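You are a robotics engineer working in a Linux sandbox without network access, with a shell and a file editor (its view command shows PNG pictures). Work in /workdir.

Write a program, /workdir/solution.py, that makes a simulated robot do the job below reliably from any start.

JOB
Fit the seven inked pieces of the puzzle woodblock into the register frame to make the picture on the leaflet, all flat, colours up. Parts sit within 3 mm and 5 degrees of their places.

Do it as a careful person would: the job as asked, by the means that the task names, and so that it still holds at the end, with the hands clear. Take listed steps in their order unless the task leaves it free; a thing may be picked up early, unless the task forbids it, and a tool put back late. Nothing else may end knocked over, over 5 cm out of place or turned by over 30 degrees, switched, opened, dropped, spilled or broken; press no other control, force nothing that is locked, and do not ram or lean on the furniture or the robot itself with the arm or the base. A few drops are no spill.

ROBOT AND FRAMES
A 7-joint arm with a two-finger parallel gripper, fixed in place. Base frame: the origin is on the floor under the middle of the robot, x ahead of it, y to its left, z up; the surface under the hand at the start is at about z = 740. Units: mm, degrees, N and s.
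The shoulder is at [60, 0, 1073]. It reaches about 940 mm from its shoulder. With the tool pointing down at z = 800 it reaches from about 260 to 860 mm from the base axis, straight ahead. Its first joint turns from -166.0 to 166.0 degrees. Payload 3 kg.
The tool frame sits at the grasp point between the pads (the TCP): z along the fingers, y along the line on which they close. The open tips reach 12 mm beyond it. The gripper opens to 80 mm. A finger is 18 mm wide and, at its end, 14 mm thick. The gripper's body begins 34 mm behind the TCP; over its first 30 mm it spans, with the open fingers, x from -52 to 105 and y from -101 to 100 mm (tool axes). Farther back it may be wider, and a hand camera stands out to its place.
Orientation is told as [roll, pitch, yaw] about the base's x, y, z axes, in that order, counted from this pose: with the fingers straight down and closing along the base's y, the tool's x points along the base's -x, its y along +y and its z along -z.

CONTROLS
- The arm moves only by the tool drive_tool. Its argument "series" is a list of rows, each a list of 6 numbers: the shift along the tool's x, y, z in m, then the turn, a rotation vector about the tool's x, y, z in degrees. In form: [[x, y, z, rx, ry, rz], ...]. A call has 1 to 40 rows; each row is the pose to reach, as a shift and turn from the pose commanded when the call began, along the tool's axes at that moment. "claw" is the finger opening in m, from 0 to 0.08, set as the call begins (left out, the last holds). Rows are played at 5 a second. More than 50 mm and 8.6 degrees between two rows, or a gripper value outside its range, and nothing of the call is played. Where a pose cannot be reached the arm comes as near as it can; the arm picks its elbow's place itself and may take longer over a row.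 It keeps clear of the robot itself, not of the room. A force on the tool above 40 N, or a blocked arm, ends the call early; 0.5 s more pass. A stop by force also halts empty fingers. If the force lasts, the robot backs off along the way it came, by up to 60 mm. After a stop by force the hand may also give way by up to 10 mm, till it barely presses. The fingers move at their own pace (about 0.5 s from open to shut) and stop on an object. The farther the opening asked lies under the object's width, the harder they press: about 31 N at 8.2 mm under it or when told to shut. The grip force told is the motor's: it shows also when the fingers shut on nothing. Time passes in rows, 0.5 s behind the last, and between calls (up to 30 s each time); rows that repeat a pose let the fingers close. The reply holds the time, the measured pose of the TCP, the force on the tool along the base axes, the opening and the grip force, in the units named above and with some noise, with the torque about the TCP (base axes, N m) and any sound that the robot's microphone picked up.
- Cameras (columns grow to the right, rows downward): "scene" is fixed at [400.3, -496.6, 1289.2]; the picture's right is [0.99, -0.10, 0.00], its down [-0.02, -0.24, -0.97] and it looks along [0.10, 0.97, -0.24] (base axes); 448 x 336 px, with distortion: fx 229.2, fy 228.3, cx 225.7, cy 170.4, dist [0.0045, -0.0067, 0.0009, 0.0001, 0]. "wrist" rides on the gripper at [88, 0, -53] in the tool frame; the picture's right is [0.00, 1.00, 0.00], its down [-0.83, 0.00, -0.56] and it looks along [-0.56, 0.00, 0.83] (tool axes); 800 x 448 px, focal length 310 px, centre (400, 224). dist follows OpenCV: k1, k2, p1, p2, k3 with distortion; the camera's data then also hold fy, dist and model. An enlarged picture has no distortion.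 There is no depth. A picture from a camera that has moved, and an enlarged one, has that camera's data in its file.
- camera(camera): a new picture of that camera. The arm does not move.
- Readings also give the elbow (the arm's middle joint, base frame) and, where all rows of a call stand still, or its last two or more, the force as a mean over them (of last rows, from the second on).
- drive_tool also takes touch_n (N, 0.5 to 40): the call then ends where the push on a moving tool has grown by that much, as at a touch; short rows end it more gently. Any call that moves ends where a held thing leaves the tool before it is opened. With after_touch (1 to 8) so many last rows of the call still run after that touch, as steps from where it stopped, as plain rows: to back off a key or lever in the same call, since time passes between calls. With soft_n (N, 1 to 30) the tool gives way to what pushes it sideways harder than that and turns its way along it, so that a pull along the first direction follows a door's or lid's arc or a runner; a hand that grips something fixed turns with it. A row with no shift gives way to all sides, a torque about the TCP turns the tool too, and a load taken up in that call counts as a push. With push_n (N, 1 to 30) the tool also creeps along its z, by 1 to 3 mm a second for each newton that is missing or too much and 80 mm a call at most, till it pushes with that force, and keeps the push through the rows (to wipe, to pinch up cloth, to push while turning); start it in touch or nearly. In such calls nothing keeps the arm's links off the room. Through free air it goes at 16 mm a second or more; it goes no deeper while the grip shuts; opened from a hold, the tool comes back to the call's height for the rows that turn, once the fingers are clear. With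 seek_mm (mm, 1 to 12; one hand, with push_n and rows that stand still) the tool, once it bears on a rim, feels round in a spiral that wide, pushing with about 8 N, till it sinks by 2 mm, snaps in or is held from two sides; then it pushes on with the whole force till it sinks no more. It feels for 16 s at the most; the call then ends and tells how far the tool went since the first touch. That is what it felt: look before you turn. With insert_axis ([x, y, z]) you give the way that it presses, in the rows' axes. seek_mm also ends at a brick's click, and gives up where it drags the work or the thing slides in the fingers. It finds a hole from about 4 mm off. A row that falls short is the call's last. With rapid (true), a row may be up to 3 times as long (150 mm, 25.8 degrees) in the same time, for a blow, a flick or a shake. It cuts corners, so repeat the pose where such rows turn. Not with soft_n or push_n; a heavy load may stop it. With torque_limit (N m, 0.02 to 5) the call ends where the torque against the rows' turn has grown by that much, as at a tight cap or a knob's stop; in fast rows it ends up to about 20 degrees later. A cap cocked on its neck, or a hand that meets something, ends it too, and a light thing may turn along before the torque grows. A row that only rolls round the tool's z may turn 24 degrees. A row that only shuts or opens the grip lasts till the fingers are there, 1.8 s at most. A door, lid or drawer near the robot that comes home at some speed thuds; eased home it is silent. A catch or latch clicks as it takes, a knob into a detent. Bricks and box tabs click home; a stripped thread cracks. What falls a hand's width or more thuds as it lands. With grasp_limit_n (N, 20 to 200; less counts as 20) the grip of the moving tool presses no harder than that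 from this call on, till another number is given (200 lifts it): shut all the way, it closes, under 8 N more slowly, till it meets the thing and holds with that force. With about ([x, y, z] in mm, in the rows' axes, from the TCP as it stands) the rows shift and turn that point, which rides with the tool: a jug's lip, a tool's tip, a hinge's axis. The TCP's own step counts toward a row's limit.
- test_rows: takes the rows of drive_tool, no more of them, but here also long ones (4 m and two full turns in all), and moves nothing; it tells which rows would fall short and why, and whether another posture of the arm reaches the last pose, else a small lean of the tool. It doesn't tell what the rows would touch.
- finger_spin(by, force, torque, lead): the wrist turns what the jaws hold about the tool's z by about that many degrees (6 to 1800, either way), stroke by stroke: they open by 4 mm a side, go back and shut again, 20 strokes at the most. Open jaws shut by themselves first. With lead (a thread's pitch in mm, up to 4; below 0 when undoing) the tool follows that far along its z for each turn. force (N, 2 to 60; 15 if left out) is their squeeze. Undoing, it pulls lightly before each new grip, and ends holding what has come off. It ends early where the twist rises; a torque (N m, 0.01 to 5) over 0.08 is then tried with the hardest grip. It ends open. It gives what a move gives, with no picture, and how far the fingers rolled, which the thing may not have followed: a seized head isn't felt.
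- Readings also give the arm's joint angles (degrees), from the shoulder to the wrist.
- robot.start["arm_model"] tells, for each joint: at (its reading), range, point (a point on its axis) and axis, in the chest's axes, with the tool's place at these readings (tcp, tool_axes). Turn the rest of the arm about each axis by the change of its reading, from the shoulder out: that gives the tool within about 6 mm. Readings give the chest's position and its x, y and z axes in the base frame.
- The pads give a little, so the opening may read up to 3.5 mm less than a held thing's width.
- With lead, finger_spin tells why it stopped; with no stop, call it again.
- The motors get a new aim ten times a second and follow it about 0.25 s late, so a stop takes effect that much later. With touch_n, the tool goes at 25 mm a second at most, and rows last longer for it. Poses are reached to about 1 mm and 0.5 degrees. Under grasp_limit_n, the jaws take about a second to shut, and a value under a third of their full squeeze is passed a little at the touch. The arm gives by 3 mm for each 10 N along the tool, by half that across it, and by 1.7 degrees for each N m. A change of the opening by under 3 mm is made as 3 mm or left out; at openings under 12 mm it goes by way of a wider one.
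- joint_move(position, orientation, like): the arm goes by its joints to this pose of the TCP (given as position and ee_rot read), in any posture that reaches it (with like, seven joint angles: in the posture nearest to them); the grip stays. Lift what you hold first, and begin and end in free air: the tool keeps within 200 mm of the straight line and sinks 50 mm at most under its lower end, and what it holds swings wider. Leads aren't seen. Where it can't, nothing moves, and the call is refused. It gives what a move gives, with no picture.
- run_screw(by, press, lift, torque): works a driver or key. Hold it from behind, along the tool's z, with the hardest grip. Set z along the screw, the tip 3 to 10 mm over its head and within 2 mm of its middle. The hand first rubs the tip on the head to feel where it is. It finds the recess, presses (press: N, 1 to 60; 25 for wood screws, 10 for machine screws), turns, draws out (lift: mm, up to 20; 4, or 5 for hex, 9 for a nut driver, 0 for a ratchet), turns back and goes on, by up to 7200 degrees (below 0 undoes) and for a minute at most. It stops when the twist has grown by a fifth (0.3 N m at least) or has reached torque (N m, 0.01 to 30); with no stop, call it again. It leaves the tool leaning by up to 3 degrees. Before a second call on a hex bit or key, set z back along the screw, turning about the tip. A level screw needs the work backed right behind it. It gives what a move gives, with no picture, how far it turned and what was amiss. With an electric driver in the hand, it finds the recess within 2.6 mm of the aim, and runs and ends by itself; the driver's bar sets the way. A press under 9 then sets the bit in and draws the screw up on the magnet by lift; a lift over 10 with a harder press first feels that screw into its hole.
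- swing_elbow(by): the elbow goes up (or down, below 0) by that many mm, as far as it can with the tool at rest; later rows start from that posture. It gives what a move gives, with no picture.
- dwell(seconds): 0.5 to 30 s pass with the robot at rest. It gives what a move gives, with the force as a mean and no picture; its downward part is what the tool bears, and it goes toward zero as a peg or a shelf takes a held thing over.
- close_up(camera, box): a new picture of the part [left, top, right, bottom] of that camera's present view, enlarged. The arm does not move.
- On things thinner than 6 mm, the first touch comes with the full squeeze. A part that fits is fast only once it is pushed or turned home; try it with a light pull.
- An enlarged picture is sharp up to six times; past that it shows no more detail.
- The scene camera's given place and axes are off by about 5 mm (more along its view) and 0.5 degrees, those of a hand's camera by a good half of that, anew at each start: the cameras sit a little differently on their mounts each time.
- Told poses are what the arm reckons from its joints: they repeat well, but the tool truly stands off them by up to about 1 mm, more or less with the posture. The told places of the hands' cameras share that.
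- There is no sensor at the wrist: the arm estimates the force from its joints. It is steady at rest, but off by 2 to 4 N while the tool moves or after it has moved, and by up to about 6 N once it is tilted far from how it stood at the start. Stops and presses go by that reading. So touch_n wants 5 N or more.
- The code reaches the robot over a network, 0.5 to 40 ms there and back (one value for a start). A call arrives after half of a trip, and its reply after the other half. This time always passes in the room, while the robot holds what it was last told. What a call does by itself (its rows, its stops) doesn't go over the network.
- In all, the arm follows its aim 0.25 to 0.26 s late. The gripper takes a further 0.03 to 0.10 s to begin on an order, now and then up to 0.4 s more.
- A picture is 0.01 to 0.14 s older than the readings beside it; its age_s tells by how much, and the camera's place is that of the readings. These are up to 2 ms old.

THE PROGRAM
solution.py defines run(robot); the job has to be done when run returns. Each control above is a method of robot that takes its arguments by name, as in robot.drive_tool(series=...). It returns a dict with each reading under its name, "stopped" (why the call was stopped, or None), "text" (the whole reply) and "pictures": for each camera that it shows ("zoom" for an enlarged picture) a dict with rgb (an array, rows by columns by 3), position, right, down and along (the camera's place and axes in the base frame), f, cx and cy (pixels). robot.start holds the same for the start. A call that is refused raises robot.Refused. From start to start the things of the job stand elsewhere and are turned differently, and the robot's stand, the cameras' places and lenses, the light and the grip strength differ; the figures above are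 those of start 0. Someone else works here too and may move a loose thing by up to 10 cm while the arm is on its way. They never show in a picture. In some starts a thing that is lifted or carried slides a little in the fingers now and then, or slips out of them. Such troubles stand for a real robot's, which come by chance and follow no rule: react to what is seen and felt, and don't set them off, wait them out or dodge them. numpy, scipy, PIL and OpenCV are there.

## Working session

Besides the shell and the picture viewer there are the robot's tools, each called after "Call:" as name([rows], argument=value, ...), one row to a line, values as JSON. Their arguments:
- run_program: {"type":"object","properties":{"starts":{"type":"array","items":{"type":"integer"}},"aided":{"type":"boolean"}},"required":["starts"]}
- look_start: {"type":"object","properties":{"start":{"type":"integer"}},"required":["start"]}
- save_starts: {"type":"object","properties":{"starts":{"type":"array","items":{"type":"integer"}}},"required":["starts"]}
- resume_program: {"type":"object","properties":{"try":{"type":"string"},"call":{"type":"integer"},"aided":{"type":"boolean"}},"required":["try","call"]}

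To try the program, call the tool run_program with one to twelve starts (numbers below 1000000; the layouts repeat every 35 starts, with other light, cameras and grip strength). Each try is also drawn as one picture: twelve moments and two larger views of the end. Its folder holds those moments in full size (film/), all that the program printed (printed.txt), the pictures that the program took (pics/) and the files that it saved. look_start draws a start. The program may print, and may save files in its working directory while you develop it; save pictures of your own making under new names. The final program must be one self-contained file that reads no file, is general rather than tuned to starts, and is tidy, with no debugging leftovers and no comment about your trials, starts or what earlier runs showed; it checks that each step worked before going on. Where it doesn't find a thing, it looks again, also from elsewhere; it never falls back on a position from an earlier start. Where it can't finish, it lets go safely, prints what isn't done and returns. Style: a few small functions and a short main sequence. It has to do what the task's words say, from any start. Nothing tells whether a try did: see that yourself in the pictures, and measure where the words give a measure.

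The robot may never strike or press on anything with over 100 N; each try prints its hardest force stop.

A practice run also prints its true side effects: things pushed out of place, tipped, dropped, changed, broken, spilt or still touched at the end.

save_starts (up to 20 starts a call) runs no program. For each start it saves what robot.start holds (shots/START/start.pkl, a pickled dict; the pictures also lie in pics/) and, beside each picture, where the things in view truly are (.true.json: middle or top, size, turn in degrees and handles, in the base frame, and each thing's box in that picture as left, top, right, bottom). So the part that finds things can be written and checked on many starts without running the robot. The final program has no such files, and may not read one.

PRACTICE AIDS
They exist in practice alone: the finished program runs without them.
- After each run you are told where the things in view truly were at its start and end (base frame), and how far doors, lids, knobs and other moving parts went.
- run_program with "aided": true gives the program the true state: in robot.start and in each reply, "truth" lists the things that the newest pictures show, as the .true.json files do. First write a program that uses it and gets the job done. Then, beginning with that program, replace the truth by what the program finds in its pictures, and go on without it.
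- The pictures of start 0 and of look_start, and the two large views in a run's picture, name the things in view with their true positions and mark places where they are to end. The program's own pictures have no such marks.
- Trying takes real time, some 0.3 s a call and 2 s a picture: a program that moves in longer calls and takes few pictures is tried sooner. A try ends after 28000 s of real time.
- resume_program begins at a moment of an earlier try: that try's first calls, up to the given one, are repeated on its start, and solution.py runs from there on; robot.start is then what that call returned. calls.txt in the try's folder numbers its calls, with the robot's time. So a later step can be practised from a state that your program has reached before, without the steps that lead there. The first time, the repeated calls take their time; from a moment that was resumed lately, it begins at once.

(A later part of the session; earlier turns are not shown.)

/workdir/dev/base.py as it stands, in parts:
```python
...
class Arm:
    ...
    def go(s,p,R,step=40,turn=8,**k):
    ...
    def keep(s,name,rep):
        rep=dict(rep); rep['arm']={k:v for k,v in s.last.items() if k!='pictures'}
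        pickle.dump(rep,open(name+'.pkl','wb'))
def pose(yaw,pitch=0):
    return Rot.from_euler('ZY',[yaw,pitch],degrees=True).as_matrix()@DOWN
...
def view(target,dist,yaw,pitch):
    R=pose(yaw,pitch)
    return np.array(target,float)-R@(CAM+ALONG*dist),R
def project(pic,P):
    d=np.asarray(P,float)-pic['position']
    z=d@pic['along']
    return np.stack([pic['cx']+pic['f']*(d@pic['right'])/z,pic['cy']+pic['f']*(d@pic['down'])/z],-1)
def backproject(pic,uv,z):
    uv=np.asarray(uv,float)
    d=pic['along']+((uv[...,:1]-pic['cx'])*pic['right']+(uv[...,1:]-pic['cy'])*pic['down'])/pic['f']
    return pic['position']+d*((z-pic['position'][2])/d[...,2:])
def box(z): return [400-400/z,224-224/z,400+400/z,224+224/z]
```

```bash
cd /workdir; grep -E "^(SHORT|settle|[0-5] |row|stopped|dwell)|short" runs/006_start25/printed.txt | cut -c1-250; python3 -c "
import cv2,numpy as np,pickle
a=[]
for n in ['frame0','frame2','frame4','frame6','frame9','fing80','fing0','cloud0','sun0']:
    p=pickle.load(open(f'runs/006_start25/{n}.pkl','rb'))['pictures']; p=p.get('zoom',p.get('wrist'))
    a.append(cv2.resize(p['rgb'][:,:,::-1],(600,336)))
cv2.imwrite('dev/v.png',np.vstack([np.hstack(a[i*3:i*3+3]) for i in range(3)]))"
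```

```text
SHORT [ 619.22880818 -301.91671854  877.83320945] time_s: 47.2
out of reach, approached as far as the arm can: row 2 (row 2: joint 7 at its end (1 is at the shoulder); short by 1.0 mm and 6.0 degrees)
SHORT [ 619.22880818 -301.91671854  877.83320945] time_s: 48.7
out of reach, approached as far as the arm can: row 1 (row 1: joint 7 at its end (1 is at the shoulder); short by 0.0 mm and 7.0 degrees)
SHORT [733.90493894 273.51602281 877.81213453] time_s: 100.5
out of reach, approached as far as the arm can: row 1 (row 1: joint 7 at its end (1 is at the shoulder); short by 10.0 mm and 8.0 degrees)
SHORT [733.90493894 273.51602281 877.81213453] time_s: 101.2
out of reach, approached as far as the arm can: row 1 (row 1: joint 7 at its end (1 is at the shoulder); short by 10.0 mm and 8.0 degrees)
SHORT [711.6889115  253.51262186 875.26      ] time_s: 101.9
out of reach, approached as far as the arm can: row 1 (row 1: joint 7 at its end (1 is at the shoulder); short by 8.0 mm and 8.0 degrees)
SHORT [711.6889115  253.51262186 875.26      ] time_s: 102.6
out of reach, approached as far as the arm can: row 1 (row 1: joint 7 at its end (1 is at the shoulder); short by 8.0 mm and 8.0 degrees)
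settle [610.5, -77.4, 799.9] [-0.3, 0.2, -0.2] [-2.5, -0.9, 0.9]
settle [611.1, -76.7, 800.0] [0.1, -0.2, 0.3] [-1.9, -0.1, 0.4]
settle [610.4, -77.5, 800.0] [0.1, -0.2, -0.2] [0.0, -0.7, -0.1]
settle [610.9, -76.7, 800.2] [0.0, 0.5, -0.3] [0.3, -2.0, 0.0]
0 [611.0, -76.6, 800.2] [0.0, 0.5, -0.2] [0.4, -2.0, -0.1]
0 [611.0, -76.6, 800.2] [0.0, 0.5, -0.3] [0.3, -2.0, -0.1]
0 [611.0, -76.6, 800.2] [0.0, 0.5, -0.2] [0.3, -2.1, 0.0]
0 [611.0, -76.6, 800.2] [0.0, 0.5, -0.2] [0.3, -2.1, 0.0]
0 [611.0, -76.6, 800.2] [0.0, 0.5, -0.2] [0.3, -2.1, -0.1]
0 [611.0, -76.6, 800.2] [0.0, 0.5, -0.3] [0.3, -2.0, -0.1]
1 [611.0, -76.6, 800.2] [0.0, 0.5, -0.2] [0.4, -2.1, -0.1]
1 [611.0, -76.6, 800.2] [0.0, 0.5, -0.3] [0.3, -2.0, -0.1]
1 [611.0, -76.6, 800.2] [0.0, 0.5, -0.2] [0.4, -2.0, -0.1]
1 [611.0, -76.6, 800.2] [0.0, 0.5, -0.2] [0.3, -2.0, -0.1]
1 [611.0, -76.6, 800.2] [0.0, 0.5, -0.2] [0.3, -2.0, -0.1]
1 [611.0, -76.6, 800.2] [0.0, 0.5, -0.2] [0.3, -2.1, -0.1]
2 [611.0, -76.6, 800.2] [0.0, 0.5, -0.3] [0.3, -2.0, -0.1]
2 [611.0, -76.6, 800.2] [0.0, 0.5, -0.2] [0.3, -2.0, -0.1]
2 [611.0, -76.6, 798.8] [0.0, 0.5, -0.2] [-0.3, -1.6, 0.5]
2 [611.1, -76.6, 798.8] [0.0, 0.5, -0.2] [-0.3, -1.6, 0.5]
2 [611.0, -76.6, 798.8] [0.0, 0.5, -0.2] [-0.3, -1.6, 0.5]
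2 [610.9, -76.6, 799.9] [0.0, 0.5, -0.2] [0.0, -1.5, -1.6]
3 [610.9, -76.6, 799.9] [0.0, 0.5, -0.2] [0.1, -1.6, -1.7]
3 [611.0, -76.9, 800.1] [-0.6, 0.6, 0.1] [-0.5, -1.8, -1.5]
3 [611.1, -76.8, 800.1] [-0.6, 0.6, 0.1] [-0.4, -1.8, -1.5]
3 [611.1, -76.8, 800.1] [-0.6, 0.6, 0.1] [-0.4, -1.8, -1.5]
3 [611.0, -76.9, 800.1] [-0.2, 0.2, 0.1] [0.1, -1.7, -0.8]
3 [611.0, -76.9, 800.1] [-0.2, 0.3, 0.1] [0.0, -1.7, -0.8]
4 [611.1, -76.9, 800.1] [0.1, 0.6, 0.1] [-0.5, -1.9, -1.5]
4 [611.0, -77.0, 800.1] [0.1, 0.6, 0.1] [-0.5, -1.9, -1.5]
4 [611.1, -76.9, 800.1] [-0.3, 1.0, 0.1] [-1.3, -1.1, -0.8]
4 [611.1, -76.8, 800.1] [-0.3, 1.0, 0.1] [-1.2, -1.1, -0.9]
4 [611.0, -76.9, 800.1] [0.1, 0.6, 0.1] [-0.7, -0.6, 0.4]
4 [611.0, -76.9, 800.1] [0.1, 0.6, 0.1] [-0.7, -0.6, 0.4]
5 [611.0, -76.9, 800.1] [0.1, 0.6, 0.1] [-0.7, -0.6, 0.4]
5 [611.2, -77.0, 799.3] [-0.1, 0.4, -0.3] [-1.1, -2.0, 0.1]
5 [611.2, -77.0, 799.3] [-0.1, 0.4, -0.3] [-1.1, -1.9, 0.1]
5 [611.2, -77.0, 799.3] [-0.1, 0.4, -0.3] [-1.1, -2.0, 0.1]
5 [611.2, -77.0, 799.3] [-0.1, 0.4, -0.3] [-1.1, -2.0, 0.2]
5 [612.0, -76.5, 799.7] [-0.1, 0.4, 0.2] [-1.0, -1.5, 0.5]
SHORT [611. -77. 740.] time_s: 219.2
stopped in row 8: the force on the tool changed by as much as was asked; the commanded pose now lies on the row's line, as far along as the tool got
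dwell [611.1, -76.8, 761.4] [-0.23, -0.39, 0.45]
SHORT [538. -77. 740.] time_s: 225.7
stopped in row 5: the force on the tool changed by as much as was asked; the commanded pose now lies on the row's line, as far along as the tool got
dwell [537.7, -77.4, 773.3] [-1.68, -0.23, 0.65]
SHORT [480. -77. 740.] time_s: 233.1
stopped in row 9: the force on the tool changed by as much as was asked; the commanded pose now lies on the row's line, as far along as the tool got
dwell [480.2, -77.4, 752.4] [-1.35, -0.45, 0.28]
```

View /workdir/dev/v.png

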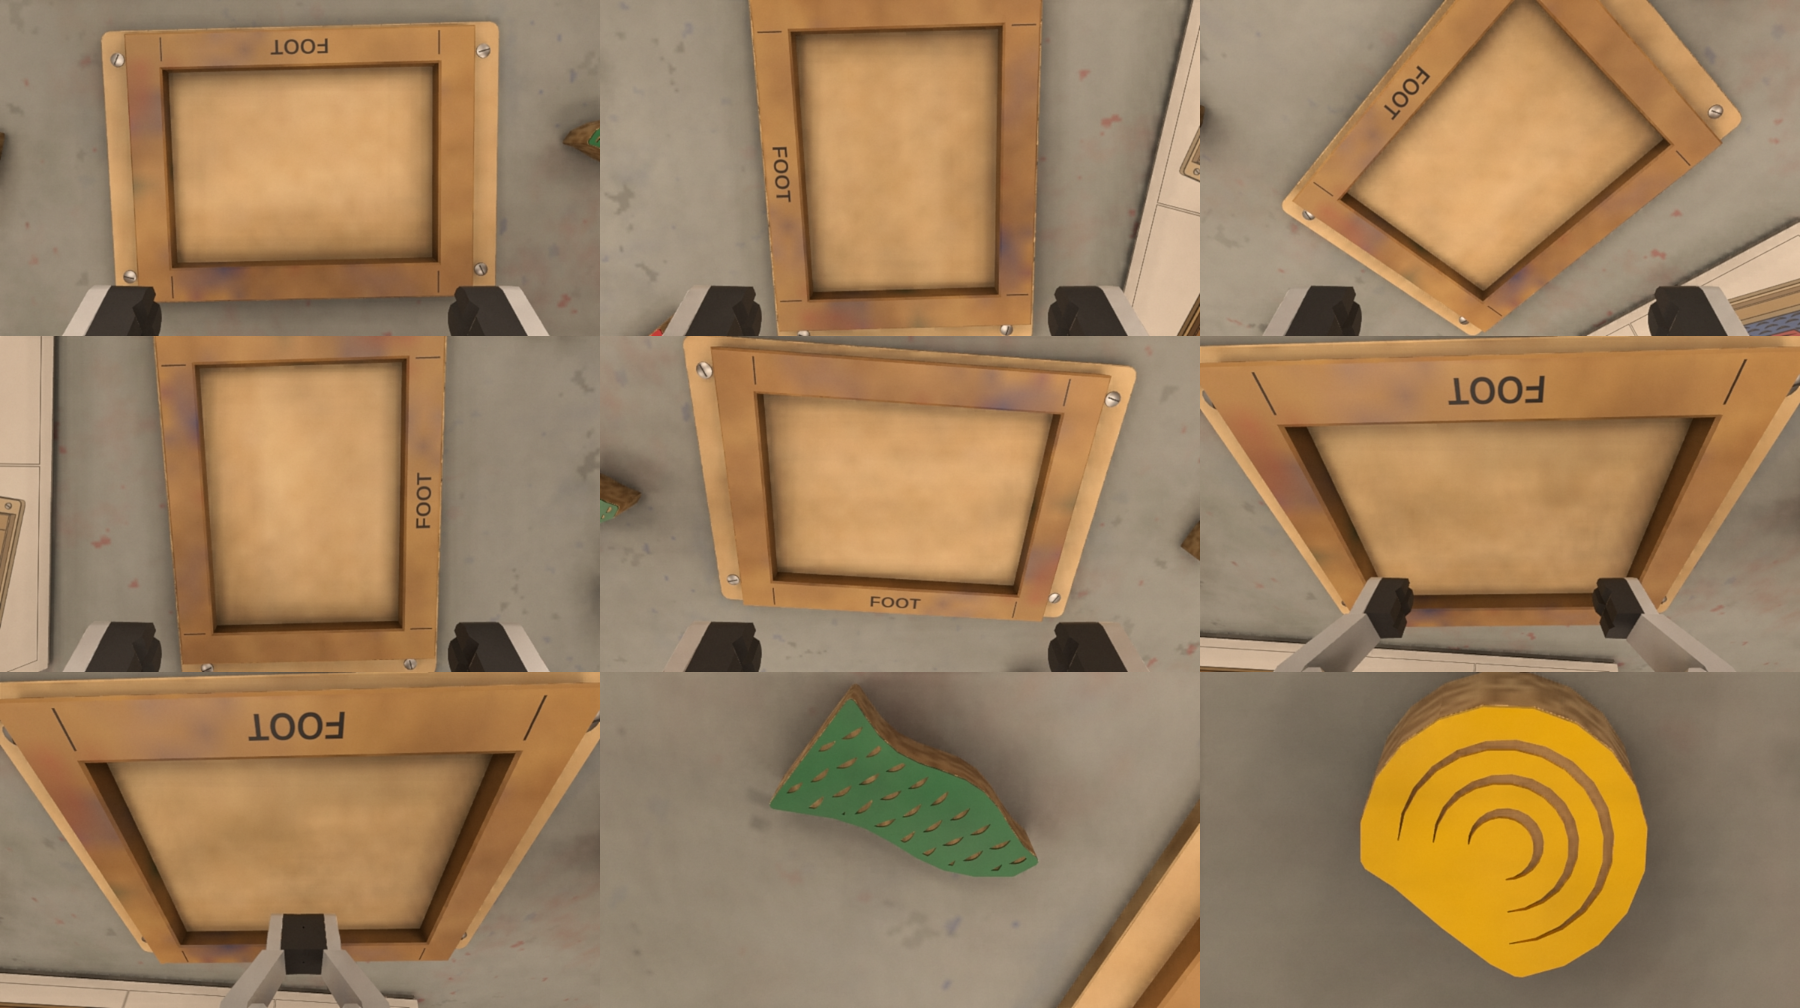

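```bash
cd /workdir; python3 -c "
import cv2,numpy as np,pickle
def L(n):
    p=pickle.load(open(f'runs/006_start25/{n}.pkl','rb'))['pictures']; p=p.get('zoom',p.get('wrist')); return p['rgb'][:,:,::-1]
a=cv2.resize(L('fing80')[20:160,40:240],None,fx=4,fy=4,interpolation=cv2.INTER_CUBIC)
b=cv2.resize(L('fing80')[300:440,190:390],None,fx=4,fy=4,interpolation=cv2.INTER_CUBIC)
cv2.imwrite('dev/v.png',np.vstack([np.hstack([a,b]),np.hstack([cv2.resize(L('sky1'),(800,448)),cv2.resize(L('hull2'),(800,448))])]))"
```

```text
(no output)
```

View /workdir/dev/v.png

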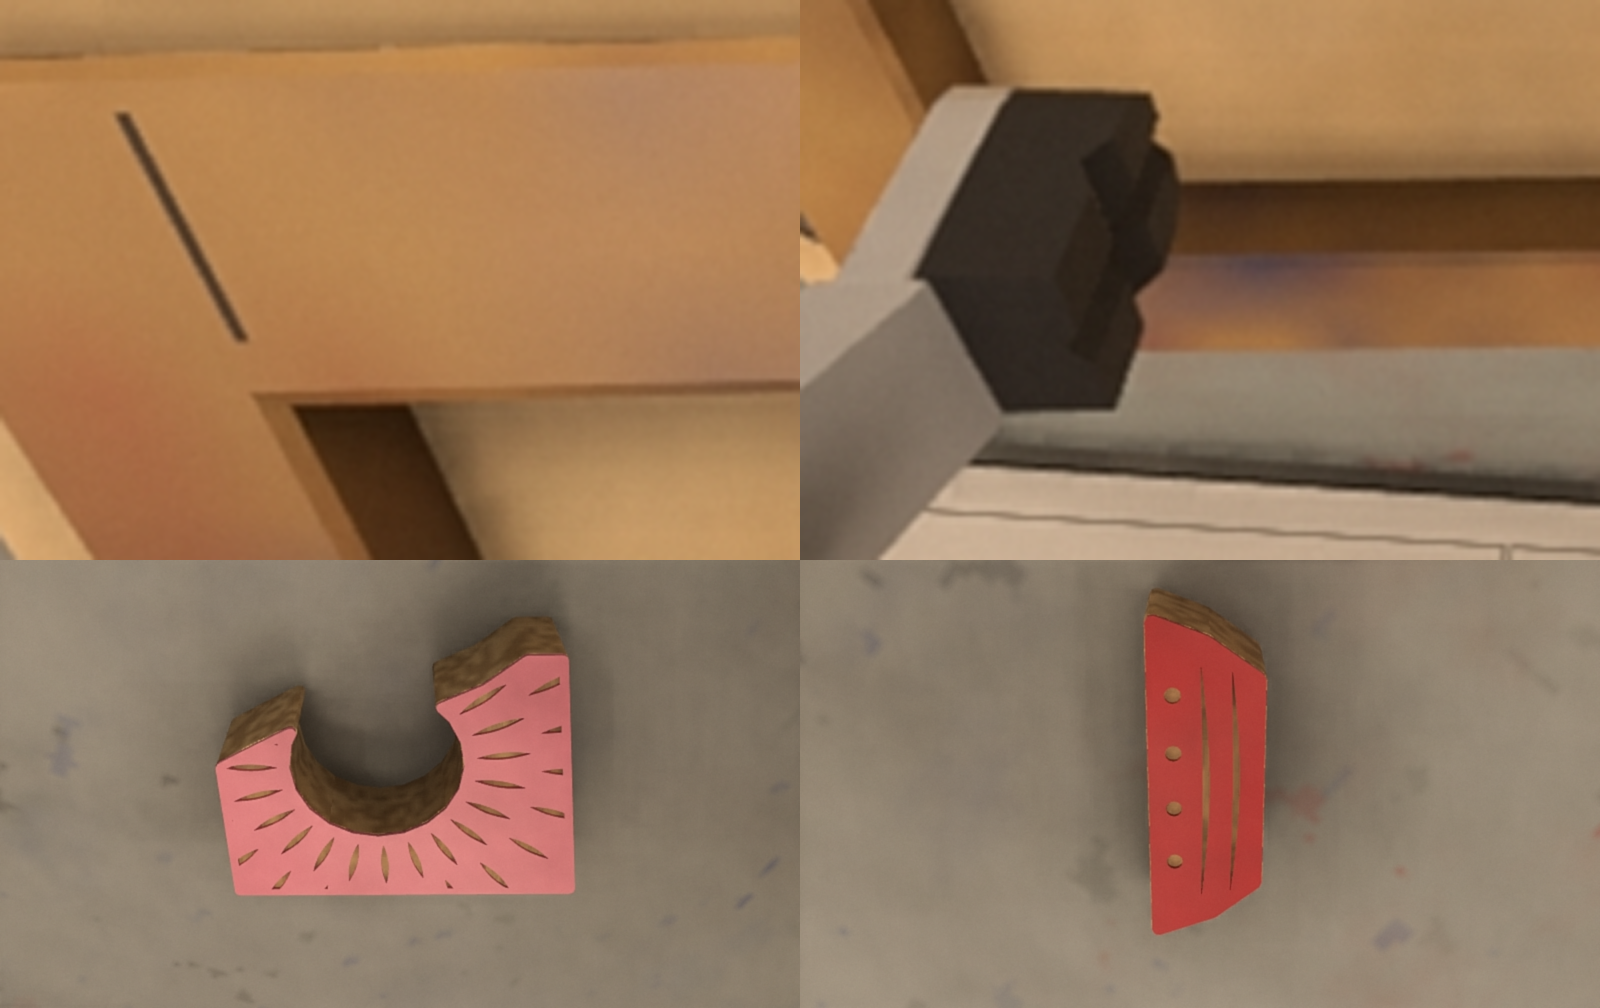

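```bash
cd /workdir; cat > dev/ba_frame.py <<'E'
exec(open('/workdir/dev/base.py').read())
from scipy.optimize import least_squares
from scipy import ndimage as ndi
def L(n,run='006_start25'):
    d=pickle.load(open(f'/workdir/runs/{run}/{n}.pkl','rb')); p=d['pictures']; return p.get('zoom',p.get('wrist'))
def corr(pic,he):
    A=np.stack([pic['right'],pic['down'],pic['along']],1); u,_,vt=np.linalg.svd(A); A=u@vt
    B=A@Rot.from_rotvec(he[3:6],degrees=True).as_matrix()
    return dict(pic,position=pic['position']+A@he[:3],right=B[:,0],down=B[:,1],along=B[:,2])
def rect(pic,fr,z,xs,ys):
    c,s=np.cos(np.radians(fr[2])),np.sin(np.radians(fr[2]))
    X,Y=np.meshgrid(xs,ys); P=np.stack([fr[0]+c*X-s*Y,fr[1]+s*X+c*Y,np.full_like(X,z)],-1)
    uv=(project(pic,P)-.5).astype(np.float32)
    return cv2.remap(pic['rgb'].astype(np.float32),uv[...,0],uv[...,1],cv2.INTER_CUBIC,borderValue=(np.nan,)*3),P
if __name__=='__main__':
    pics=[L(f'frame{i}') for i in range(11)]
    fr=[611,-77,-89]
    obs=[]
    for i,p in enumerate(pics):
        for k,(x,y) in enumerate([(-86,-76),(86,-76),(86,76),(-86,76)]):
            im,P=rect(p,fr,761,np.arange(x-7,x+7,.1),np.arange(y-12,y+12,.1))
            g=im[...,0]
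            if np.isnan(g).any(): continue
            bg=cv2.morphologyEx(g,cv2.MORPH_CLOSE,np.ones((1,31)))
            d=1-g/bg; m=d>.5*d.max()
            lab,n=ndi.label(m); 
            j=np.argmax(ndi.sum(m,lab,range(1,n+1)))+1; mm=ndi.binary_dilation(lab==j,iterations=6)
            rows=np.where((lab==j).any(1))[0]
            w=d*mm; prof=w.sum(1); pm=np.median(prof[rows]); rr=np.where(prof>pm/2)[0]
            cy=(rr[0]+rr[-1])/2; cx=(w.sum(0)*np.arange(w.shape[1])).sum()/w.sum()
            ln=(rr[-1]-rr[0])*.1
            W=np.array([ndi.map_coordinates(P[...,a],[[cy],[cx]],order=1)[0] for a in range(3)])
            print(i,k,round(ln,1),round(pm*.1,2),np.round(W,1))
            if 12.5<ln<15.5: obs.append((i,k,project(p,W)))
    def res(x):
        he=x[:6]; pts=np.c_[x[6:14].reshape(4,2),np.full(4,x[14])]
        return np.concatenate([(project(corr(pics[i],he),pts[k])-uv)*235/pics[i]['f'] for i,k,uv in obs]+[he[:3]/100,he[3:]/10])
    x0=np.r_[np.zeros(6),np.array([(535,9),(535,-163),(687,-163),(687,9)]).ravel(),761]
    r=least_squares(res,x0,loss='soft_l1',f_scale=.3)
    print(np.round(r.x,2),np.std(r.fun)); 
    for (i,k,_),e in zip(obs,r.fun.reshape(-1,2)): print(i,k,np.round(e,2),end='; ')
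    q=r.x[6:14].reshape(4,2); print([np.linalg.norm(q[i]-q[(i+1)%4]) for i in range(4)])
    pickle.dump((r.x,obs),open('/workdir/dev/he25.pkl','wb'))
E
python3 dev/ba_frame.py
cat dev/base.py > solution.py; cat >> solution.py <<'E'
def run(robot):
    a=Arm(robot)
    T={'sail':(624,-302,-91),'headland':(588,134,-12),'cloud':(730,270,42)}
    for n,(x,y,yw) in T.items():
        z={'cloud':2.8}.get(n,4)
        for i,(dy,pt) in enumerate([(0,15),(0,0),(90,25),(90,0),(30,0)] if n=='cloud' else [(0,34.3),(0,0),(45,10),(90,10)]):
            p,R=view([x,y,763],200,yw+dy,pt)
            a.go(p,R); a.go(p,R)
            r=robot.close_up(camera='wrist',box=box(z*(1.3 if dy==90 and n=='cloud' else 1 if i==0 else .8))); a.keep(f'{n}{i}',r)
    rng=np.random.default_rng(0)
    R=pose(0)
    a.go([600,-77,850],R); a.go([600,-77,850],R)
    for mode in ('plain','down','dither','dither2','ring'):
        out=[]
        for k in range(8):
            d=np.r_[rng.uniform(-20,20,3)/1000,rng.uniform(-5,5,3)]
            rows=[d/2,d,d]; a.last=robot.drive_tool(series=[list(map(float,r)) for r in rows])
            Rd=Rot.from_rotvec(d[3:],degrees=True); back=np.r_[-Rd.inv().apply(d[:3]),-d[3:]]
            rows=[back/2]
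            if mode=='down': rows+=[back+[0,0,-.001*h,0,0,0] for h in (12,12,9,6,4,2)]
            if mode=='dither': rows+=[back+np.array([.002,.002,.002,1.5,1.5,1.5])*s for s in (1,-.8,.6,-.45,.3,-.2,.1)]
            if mode=='dither2': rows+=[back+np.array([.0015,.0015,.002,1.,1.,1.])*s for s in np.repeat([1,-.8,.6,-.45,.3,-.2,.1],2)]
            if mode=='ring': rows+=[back+np.array([.002*np.cos(t*1.6),.002*np.sin(t*1.6),.002*np.cos(t*2.3),1.3*np.cos(t*1.6+1),1.3*np.sin(t*1.6+1),1.3*np.sin(t*2.1)])*(1-t/18) for t in range(18)]
            a.last=robot.drive_tool(series=[list(map(float,r)) for r in rows+[back]*2])
            out.append(a.last['position']+a.last['ee_rot'])
        print(mode,np.round(np.mean(out,0),2),np.round(np.std(out,0),2))
E
```

```text
0 0 14.1 0.46 [537.    5.2 761. ]
0 1 14.1 0.38 [ 541.3 -162.7  761. ]
0 2 14.0 0.41 [ 689. -159.  761.]
0 3 14.0 0.4 [684.7   9.  761. ]
1 0 14.2 0.45 [537.    6.1 761. ]
1 1 14.0 0.46 [ 541.4 -163.2  761. ]
1 2 14.0 0.39 [ 690.5 -159.4  761. ]
1 3 14.1 0.38 [686.1  10.1 761. ]
2 0 14.1 0.31 [535.3   1.1 761. ]
2 1 14.1 0.41 [ 539.3 -167.4  761. ]
2 2 14.1 0.4 [ 687.6 -163.4  761. ]
2 3 14.1 0.38 [682.9   4.8 761. ]
3 0 14.2 0.37 [534.7   1.2 761. ]
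3 1 14.2 0.36 [ 538.9 -169.2  761. ]
3 2 14.3 0.34 [ 688.4 -165.1  761. ]
3 3 14.2 0.45 [683.7   5.  761. ]
4 1 14.1 0.42 [ 541.3 -166.   761. ]
4 2 14.2 0.39 [ 690.1 -162.2  761. ]
4 3 14.2 0.39 [685.2   7.  761. ]
5 0 14.1 0.45 [535.3   8.2 761. ]
5 2 14.1 0.39 [ 688.  -156.8  761. ]
5 3 14.0 0.4 [683.9  12.  761. ]
6 0 14.0 0.43 [532.6   7.4 761. ]
6 1 14.1 0.38 [ 537.2 -160.9  761. ]
6 2 14.1 0.39 [ 685. -157.  761.]
6 3 14.1 0.4 [680.7  11.1 761. ]
7 0 14.1 0.44 [532.3   8.8 761. ]
7 1 14.2 0.43 [ 536.9 -160.8  761. ]
7 2 14.0 0.41 [ 685.5 -157.   761. ]
7 3 13.8 0.47 [681.3  12.3 761. ]
8 0 14.3 0.36 [531.6   1.4 761. ]
8 1 14.1 0.43 [ 535.5 -168.2  761. ]
8 2 14.1 0.41 [ 684.8 -163.9  761. ]
9 0 14.2 0.41 [529.7   3.4 761. ]
9 1 14.3 0.39 [ 534.  -166.2  761. ]
9 2 13.9 0.38 [ 683.4 -161.9  761. ]
10 0 13.9 0.43 [530.8   3.2 761. ]
10 1 14.0 0.4 [ 535.  -165.4  761. ]
10 2 13.8 0.37 [ 683.4 -161.2  761. ]
10 3 12.1 0.41 [679.6   6.8 761. ]
[-1.2100e+00 -2.0600e+00 -2.0500e+00  2.2000e-01 -0.0000e+00 -1.0000e-01
  5.3331e+02  4.6300e+00  5.3798e+02 -1.6464e+02  6.8682e+02 -1.6042e+02
  6.8206e+02  8.6000e+00  7.6134e+02] 0.155935454486825
0 0 [0.16 0.02]; 0 1 [0.06 0.03]; 0 2 [0.05 0.25]; 0 3 [0.21 0.14]; 1 0 [-0.14  0.04]; 1 1 [-0.12  0.07]; 1 2 [-0.12  0.21]; 1 3 [-0.1   0.23]; 2 0 [-0.11 -0.08]; 2 1 [-0.   -0.07]; 2 2 [ 0.04 -0.06]; 2 3 [ 0.01 -0.14]; 3 0 [-0.05  0.  ]; 3 1 [-0.08 -0.2 ]; 3 2 [-0.13 -0.08]; 3 3 [-0.35  0.15]; 4 1 [-0.05 -0.08]; 4 2 [-0.06  0.09]; 4 3 [-0.06  0.2 ]; 5 0 [-0.02 -0.24]; 5 2 [-0.34 -0.13]; 5 3 [-0.1 -0. ]; 6 0 [0.05 0.15]; 6 1 [ 0.09 -0.02]; 6 2 [-0.01 -0.02]; 6 3 [0.   0.12]; 7 0 [0.31 0.22]; 7 1 [ 0.34 -0.12]; 7 2 [0.09 0.07]; 7 3 [0.12 0.28]; 8 0 [ 0.28 -0.33]; 8 1 [ 0.21 -0.34]; 8 2 [ 0.12 -0.29]; 9 0 [ 0.16 -0.28]; 9 1 [-0.04 -0.27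]; 9 2 [-0.1   0.12]; 10 0 [0.   0.02]; 10 1 [-0.09 -0.13]; 10 2 [-0.06  0.28]; [np.float64(169.3343063360222), np.float64(148.90032907342186), np.float64(169.08841635035444), np.float64(148.7955253455815)]
```

Call:
run_program(starts=[25])

```text
start 25: the program ran to its end; ended at 208 s after 121 calls; force stops 0; side effects: none; picture: runs/007_start25/film.png
truly, at the start (base frame, mm): sea piece middle [443.0, -402.0, 752.0], turned -162.0 degrees; hull piece middle [435.0, -211.0, 752.0], turned 40.0 degrees; sail piece middle [624.0, -302.0, 752.0], turned -91.0 degrees; headland piece middle [588.0, 134.0, 752.0], turned 78.0 degrees; sun piece middle [591.0, -490.0, 752.0], turned 3.0 degrees; sky piece middle [354.0, -1.0, 752.0], turned -63.0 degrees; cloud piece middle [730.0, 270.0, 752.0], turned 42.0 degrees; leaflet middle [860.0, -179.0, 873.0], turned -97.0 degrees
truly, at the end (base frame, mm): sea piece middle [443.0, -402.0, 752.0], turned -162.0 degrees; hull piece middle [435.0, -211.0, 752.0], turned 40.0 degrees; sail piece middle [624.0, -302.0, 752.0], turned -91.0 degrees; headland piece middle [588.0, 134.0, 752.0], turned 78.0 degrees; sun piece middle [591.0, -490.0, 752.0], turned 3.0 degrees; sky piece middle [354.0, -1.0, 752.0], turned -63.0 degrees; cloud piece middle [730.0, 270.0, 752.0], turned 42.0 degrees; leaflet middle [860.0, -179.0, 873.0], turned -97.0 degrees
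plain [ 6.0081e+02 -7.6750e+01  8.5030e+02  1.1000e-01  2.0000e-02  8.0000e-02] [0.15 0.31 0.23 0.08 0.12 0.13]
down [ 6.0064e+02 -7.6710e+01  8.5001e+02  5.0000e-02  1.1000e-01  4.0000e-02] [0.28 0.29 0.14 0.11 0.13 0.09]
dither [ 6.0050e+02 -7.6810e+01  8.4995e+02 -1.0000e-02  5.0000e-02  6.0000e-02] [0.2  0.12 0.12 0.11 0.11 0.1 ]
dither2 [ 6.0035e+02 -7.6840e+01  8.5001e+02 -6.0000e-02  4.0000e-02 -1.0000e-02] [0.28 0.22 0.16 0.15 0.09 0.09]
ring [ 6.0049e+02 -7.6710e+01  8.4984e+02  0.0000e+00  8.0000e-02 -3.0000e-02] [0.25 0.2  0.24 0.11 0.17 0.17]
```

```bash
cd /workdir; cat > dev/meas_frame.py <<'E'
__name__='x'
exec(open('/workdir/dev/ba_frame.py').read())
import matplotlib; matplotlib.use('Agg'); import matplotlib.pyplot as plt
x,obs=pickle.load(open('/workdir/dev/he25.pkl','rb'))
he=x[:6]; TK=np.array([(-1,-1),(1,-1),(1,1),(-1,1)])*[84.6,74.42]
fig,ax=plt.subplots(4,1,figsize=(14,13))
ims=[]
for i in (0,2,6,9,10):
    p=corr(L(f'frame{i}'),he)
    o=[(k,backproject(p,uv,x[14])[:2]) for j,k,uv in obs if j==i]
    def res(f):
        c,s=np.cos(np.radians(f[2])),np.sin(np.radians(f[2]))
        return np.concatenate([f[:2]+np.array([[c,-s],[s,c]])@TK[k]-w for k,w in o])
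    fr=least_squares(res,[610,-77,-88.]).x
    c,s=np.cos(np.radians(fr[2])),np.sin(np.radians(fr[2])); cam=np.array([[c,s],[-s,c]])@(p['position'][:2]-fr[:2])
    print(i,fr,cam,p['position'][2]-x[14])
    xs=np.arange(-130,130,.1); ys=np.arange(-100,100,.1)
    im,_=rect(p,fr,x[14],xs,ys); ims.append(im)
    g=im[...,0]
    px=np.nanmean(g[abs(ys)<30],0); py=np.nanmean(g[:,(abs(xs)>25)&(abs(xs)<60)],1)
    ax[0].plot(-xs,px,label=str(i)); ax[1].plot(xs,px); ax[2].plot(-ys,py); ax[3].plot(ys,py)
for a in ax[:2]: a.set_xlim(75,92); a.set_xticks(np.arange(75,92,.5)); a.grid()
for a in ax[2:]: a.set_xlim(53,70); a.set_xticks(np.arange(53,70,.5)); a.grid()
ax[0].legend(); plt.tight_layout(); plt.savefig('/workdir/dev/v.png',dpi=90)
m=np.nan_to_num(ims[0]); cv2.imwrite('/workdir/dev/v2.png',cv2.resize(m[::-1,:,::-1],None,fx=.4,fy=.4,interpolation=cv2.INTER_AREA))
E
python3 dev/meas_frame.py 2>&1 | grep -v Warn
```

```text
Traceback (most recent call last):
  File "/workdir/dev/meas_frame.py", line 3, in <module>
    import matplotlib; matplotlib.use('Agg'); import matplotlib.pyplot as plt
    ^^^^^^^^^^^^^^^^^
ModuleNotFoundError: No module named 'matplotlib'
```

```bash
cd /workdir; python3 -c "import shapely" ; python3 - <<'E'
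s=open('/workdir/dev/meas_frame.py').read()
s=s.replace("import matplotlib; matplotlib.use('Agg'); import matplotlib.pyplot as plt\n","").replace("fig,ax=plt.subplots(4,1,figsize=(14,13))\n","")
a=s.index("    ax[0].plot"); b=s.index("m=np.nan")
s=s[:a]+'''    from scipy.signal import find_peaks
    for nm,t,pr in (('x',xs,px),('y',ys,py)):
        d=ndi.gaussian_filter1d(np.nan_to_num(pr),1.5,order=1); pk,_=find_peaks(abs(d),height=.8,prominence=.4)
        print('   ',nm,' '.join(f'{t[k]:.1f}({d[k]:+.0f})' for k in pk if abs(t[k])>50))
'''+s[b:]
open('/workdir/dev/meas_frame.py','w').write(s)
E
python3 dev/meas_frame.py 2>&1 | grep -v Warn
```

```text
  px=np.nanmean(g[abs(ys)<30],0); py=np.nanmean(g[:,(abs(xs)>25)&(abs(xs)<60)],1)
[ WARN:0@2.230] global loadsave.cpp:1063 imwrite_ Unsupported depth image for selected encoder is fallbacked to CV_8U.
0 [609.92953428 -78.07305972 -88.42716378] [ -0.10227421 -15.63570815] 231.05831179262964
    x -120.4(+7) -106.4(-3) -105.6(+2) -86.0(-3) -84.3(-6) -80.5(+6) -73.6(+1) 78.0(-1) 80.6(-6) 81.7(+1) 84.3(+6) 86.0(+2) 105.6(-3) 106.4(+6) 120.5(-9)
    y -85.9(+7) -85.1(-2) -83.3(+1) -63.6(-6) -62.0(-4) -60.1(+4) -57.6(+1) 53.3(-1) 58.5(-5) 61.9(+3) 83.3(-4)
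2 [610.05479253 -78.04024048 -88.42810643] [-38.82241688   0.2052209 ] 227.93779634058149
    x -100.4(+44) -86.0(-4) -84.5(-7) -82.5(+3) -80.1(+1) 75.8(-1) 78.6(-6) 84.1(+5) 86.1(+2) 106.3(+4) 110.4(+1) 111.9(-49)
    y -85.0(+6) -83.3(+1) -63.6(-5) -62.0(-4) -59.2(+3) -56.4(+1) 59.3(-4) 62.0(+3) 63.7(+2) 83.3(-3) 84.0(+3) 84.9(-5)
6 [610.07237347 -78.02248146 -88.40785884] [36.59448301  1.20884749] 228.24867911394176
    x -113.6(+45) -106.0(-2) -86.0(-2) -84.0(-6) -78.6(+5) -75.8(+1) 78.5(-1) 82.4(-5) 84.5(+6) 86.0(+3) 97.4(+1) 98.4(+2) 99.0(-48)
    y -84.9(+6) -84.0(-2) -83.3(+2) -63.6(-5) -62.0(-4) -60.2(-1) -59.2(+5) -56.7(+1) 59.3(-4) 62.0(+2) 63.6(+2) 83.2(-3) 84.0(+3) 84.9(-4)
9 [609.80959254 -77.91186301 -88.37288467] [-7.43768329 96.14059179] 210.8765763236022
    x -120.7(+7) -106.7(-2) -105.9(+1) -86.3(-4) -84.6(-5) -80.8(+4) -77.9(+1) 77.2(-1) 80.0(-8) 81.1(+1) 84.4(+6) 86.2(+3) 105.7(-1) 106.5(+5) 119.8(-9)
    y -83.8(+2) -63.8(-3) -61.6(-4) -55.3(-1) -53.9(+6) -50.8(+1) 62.9(-3) 63.9(+3) 83.7(-5) 84.9(-3) 85.6(+3) 87.1(+1) 89.5(+2) 90.3(-10) 92.2(+1)
10 [610.09611748 -77.9748363  -88.40243762] [-1.86393723 18.48170448] 231.43779451227158
    x -120.7(+7) -106.6(-3) -105.7(+2) -86.2(-3) -84.4(-6) -81.9(-1) -80.8(+5) -77.5(+1) 77.0(-1) 80.6(-8) 81.7(+1) 84.4(+5) 86.1(+4) 105.7(-4) 106.6(+7) 120.7(-9)
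    y -84.2(+5) -63.7(-4) -62.0(-3) -58.5(+3) -55.6(+1) 60.3(-5) 62.1(+3) 63.7(+2) 83.4(-4) 84.3(+3) 86.1(-4)Traceback (most recent call last):
  File "<string>", line 1, in <module>
    import shapely
ModuleNotFoundError: No module named 'shapely'
```

View /workdir/dev/v2.png

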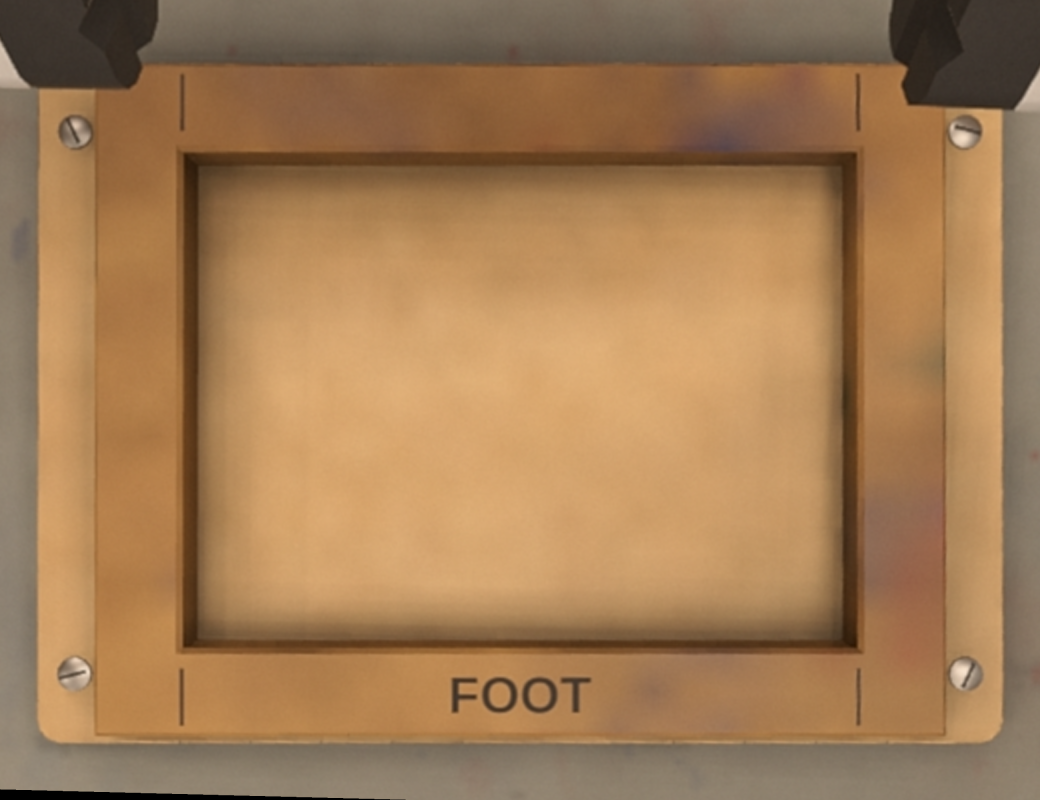

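```bash
cd /workdir; cat > dev/outl.py <<'E'
__name__='x'
exec(open('/workdir/dev/ba_frame.py').read())
x,obs=pickle.load(open('/workdir/dev/he25.pkl','rb')); he=x[:6]
T={'sea':(443,-402,-162),'hull':(435,-211,40),'sail':(624,-302,-91),'headland':(588,134,78),'sun':(591,-490,3),'sky':(354,-1,-63),'cloud':(730,270,42)}
V={'sea':[('006',0),('006',1)],'hull':[('006',0),('006',1),('006',2)],'sail':[('007',0),('007',1),('007',2)],'headland':[('007',0),('007',1),('006',0)],'sun':[('006',0),('006',1),('006',2)],'sky':[('006',0),('006',1),('006',2)],'cloud':[('007',0),('007',1),('007',2),('007',3)]}
out={}
for n,fr in T.items():
    out[n]=[]
    for run,i in V[n]:
        p=corr(L(f'{n}{i}',run+'_start25'),he)
        s=.05; xs=np.arange(-90,90,s) if n=='sea' else np.arange(-52,52,s); ys=np.arange(-50,50,s)
        im,_=rect(p,fr,763.3,xs,ys); im=np.nan_to_num(im)
        lab=cv2.cvtColor(np.clip(im,0,255)/255,cv2.COLOR_RGB2Lab); lab[...,0]*=(1 if n=='sail' else .4)
        mid=lab[900:1100,len(xs)//2-100:len(xs)//2+100] if n not in('sky','cloud') else lab[1450:1600,len(xs)//2-400:len(xs)//2-200]
        ink=np.median(mid.reshape(-1,3),0)
        d=np.linalg.norm(lab-ink,axis=-1)
        m=d<18; lb,k=ndi.label(m); m=ndi.binary_fill_holes(lb==np.argmax(ndi.sum(m,lb,range(1,k+1)))+1)
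        c=max(cv2.findContours(m.astype(np.uint8),0,1)[0],key=len)[:,0].astype(float)
        c=ndi.gaussian_filter1d(c,5,axis=0,mode='wrap')[::4]
        t=np.roll(c,-2,0)-np.roll(c,2,0); t/=np.linalg.norm(t,axis=1)[:,None]; nn=np.c_[t[:,1],-t[:,0]]
        if m[tuple((c+nn*8).astype(int)[:,::-1].T)].mean()>.5: nn=-nn
        o=np.arange(-14,15.)
        P=c[:,None]+nn[:,None]*o[:,None]
        pr=np.stack([ndi.map_coordinates(im[...,a],[P[...,1],P[...,0]],order=1) for a in range(3)],-1)
        a0=pr[:,:3].mean(1); a1=pr[:,-3:].mean(1); u=a1-a0; f=((pr-a0[:,None])*u[:,None]).sum(-1)/(u*u).sum(-1)[:,None]
        off=np.array([o[np.argmax(r>.5)]-(r[np.argmax(r>.5)]-.5)/max(1e-3,r[np.argmax(r>.5)]-r[np.argmax(r>.5)-1]) for r in f])
        c=c+nn*ndi.median_filter(off,7,mode='wrap')[:,None]
        c=c*s+[xs[0],ys[0]]
        out[n].append(c); print(n,run,i,np.round(c.min(0),2),np.round(c.max(0),2),np.round(np.ptp(c,axis=0),2),np.round(np.median(im[m],0)))
pickle.dump(out,open('/workdir/dev/outl.pkl','wb'))
E
python3 dev/outl.py
```

```text
sea 006 0 [-84.1  -20.59] [84.97 20.53] [169.07  41.12] [ 64.  75. 126.]
sea 006 1 [-84.3  -20.94] [84.95 20.94] [169.26  41.87] [ 57.  72. 129.]
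hull 006 0 [-36.74 -12.38] [34.15 11.7 ] [70.9  24.07] [192.  81.  72.]
hull 006 1 [-36.39 -12.21] [34.42 12.26] [70.81 24.48] [168.  53.  48.]
hull 006 2 [-36.84 -12.16] [34.22 11.92] [71.06 24.09] [176.  64.  56.]
sail 007 0 [-26.44 -36.95] [27.2  35.95] [53.64 72.89] [223. 190. 150.]
sail 007 1 [-26.47 -36.95] [27.33 36.16] [53.8  73.11] [240. 206. 164.]
sail 007 2 [-26.76 -37.04] [27.   35.97] [53.76 73.01] [229. 194. 153.]
headland 007 0 [-39.1  -22.39] [38.83 21.09] [77.93 43.48] [ 74. 101.  63.]
headland 007 1 [-39.06 -22.3 ] [38.78 21.83] [77.84 44.12] [65. 97. 57.]
headland 006 0 [-38.9  -22.19] [38.93 21.32] [77.83 43.52] [ 81. 107.  68.]
sun 006 0 [-21.79 -19.27] [20.18 18.91] [41.96 38.18] [221. 158.  24.]
sun 006 1 [-21.79 -19.2 ] [20.08 18.89] [41.87 38.09] [209. 151.  24.]
sun 006 2 [-22.02 -19.52] [19.99 18.69] [42.01 38.21] [219. 160.  43.]
sky 006 0 [-47.61 -36.55] [47.74 37.02] [95.35 73.57] [217. 123. 121.]
sky 006 1 [-48.   -36.48] [47.28 36.98] [95.28 73.46] [213. 126. 122.]
sky 006 2 [-47.9  -36.57] [47.68 37.04] [95.57 73.61] [234. 131. 129.]
cloud 007 0 [-31.26 -44.78] [30.61 44.4 ] [61.88 89.18] [123.  82. 125.]
cloud 007 1 [-31.24 -44.72] [30.75 44.5 ] [61.99 89.22] [122.  87. 117.]
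cloud 007 2 [-31.25 -38.83] [29.91 41.99] [61.17 80.81] [113.  77. 113.]
cloud 007 3 [-31.21 -42.26] [30.73 45.  ] [61.94 87.26] [108.  74. 107.]
```

```bash
cd /workdir; cat > dev/ba2.py <<'E'
__name__='x'
exec(open('/workdir/dev/ba_frame.py').read())
x0,obs=pickle.load(open('/workdir/dev/he25.pkl','rb'))
pics=[L(f'frame{i}') for i in range(11)]
print([(p['f'],p['cx'],p['cy'],p['rgb'].shape) for p in pics[:2]])
def pr(p,P,x,free):
    d=P-p['position']; z=d@p['along']; u=np.array([d@p['right'],d@p['down']])/z
    return np.array([p['cx'],p['cy']])+p['f']*(u*(1+x[15]*free[0]+x[16]*free[1]*(u@u))+x[17:19]*free[2])
for free in ([0,0,0],[1,0,0],[1,1,0],[1,0,1],[1,1,1]):
    def res(x):
        he=x[:6]; pts=np.c_[x[6:14].reshape(4,2),np.full(4,x[14])]
        return np.concatenate([(pr(corr(pics[i],he),pts[k],x,free)-uv)*235/pics[i]['f'] for i,k,uv in obs]+[he[:3]/100,he[3:]/10,x[15:]/10])
    r=least_squares(res,np.r_[x0,0,0,0,0]); q=r.x[6:14].reshape(4,2)
    print(free,np.round(r.x[:6],2),np.round(r.x[14:],4),np.round(np.std(r.fun),3),np.round([np.linalg.norm(q[i]-q[(i+1)%4]) for i in range(4)],2))
for n in ('sea0','sea1','hull0','sun0'):
    p=L(n); print(n,p['f'],p['cx'],p['cy'],p['rgb'].shape,p['position'])
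E
python3 dev/ba2.py
```

```text
[(496.9, 400.0, 224.0, (448, 800, 3)), (496.9, 400.0, 224.0, (448, 800, 3))]
[0, 0, 0] [-1.18 -2.06 -1.2   0.22 -0.01 -0.09] [761.3407   0.       0.       0.       0.    ] 0.152 [168.71 148.34 168.46 148.27]
[1, 0, 0] [-1.17 -1.9  -1.27  0.26 -0.01 -0.08] [ 7.614544e+02 -3.100000e-03  0.000000e+00  0.000000e+00  0.000000e+00] 0.151 [169.18 148.76 168.94 148.68]
[1, 1, 0] [-1.17 -1.91 -1.2   0.26 -0.01 -0.08] [ 7.61453e+02 -3.10000e-03 -1.00000e-03  0.00000e+00  0.00000e+00] 0.151 [169.18 148.76 168.93 148.68]
[1, 0, 1] [-1.33 -1.91 -1.31  0.24 -0.04 -0.1 ] [ 7.614325e+02 -2.500000e-03  0.000000e+00 -1.300000e-03  3.000000e-04] 0.15 [169.14 148.73 168.89 148.63]
[1, 1, 1] [-1.33 -1.94 -0.94  0.24 -0.04 -0.1 ] [ 7.614282e+02 -2.900000e-03 -4.700000e-03 -1.300000e-03  2.000000e-04] 0.15 [169.11 148.7  168.85 148.6 ]
sea0 838.1 400.0 224.0 (448, 800, 3) [ 443.8 -405.   963.9]
sea1 670.7 400.0 224.0 (448, 800, 3) [ 409.  -296.8  930.8]
hull0 1242.2 400.0 224.0 (448, 800, 3) [ 436.9 -212.8  963.6]
sun0 1862.3 400.0 224.0 (448, 800, 3) [ 542.1 -449.4  953.5]
```

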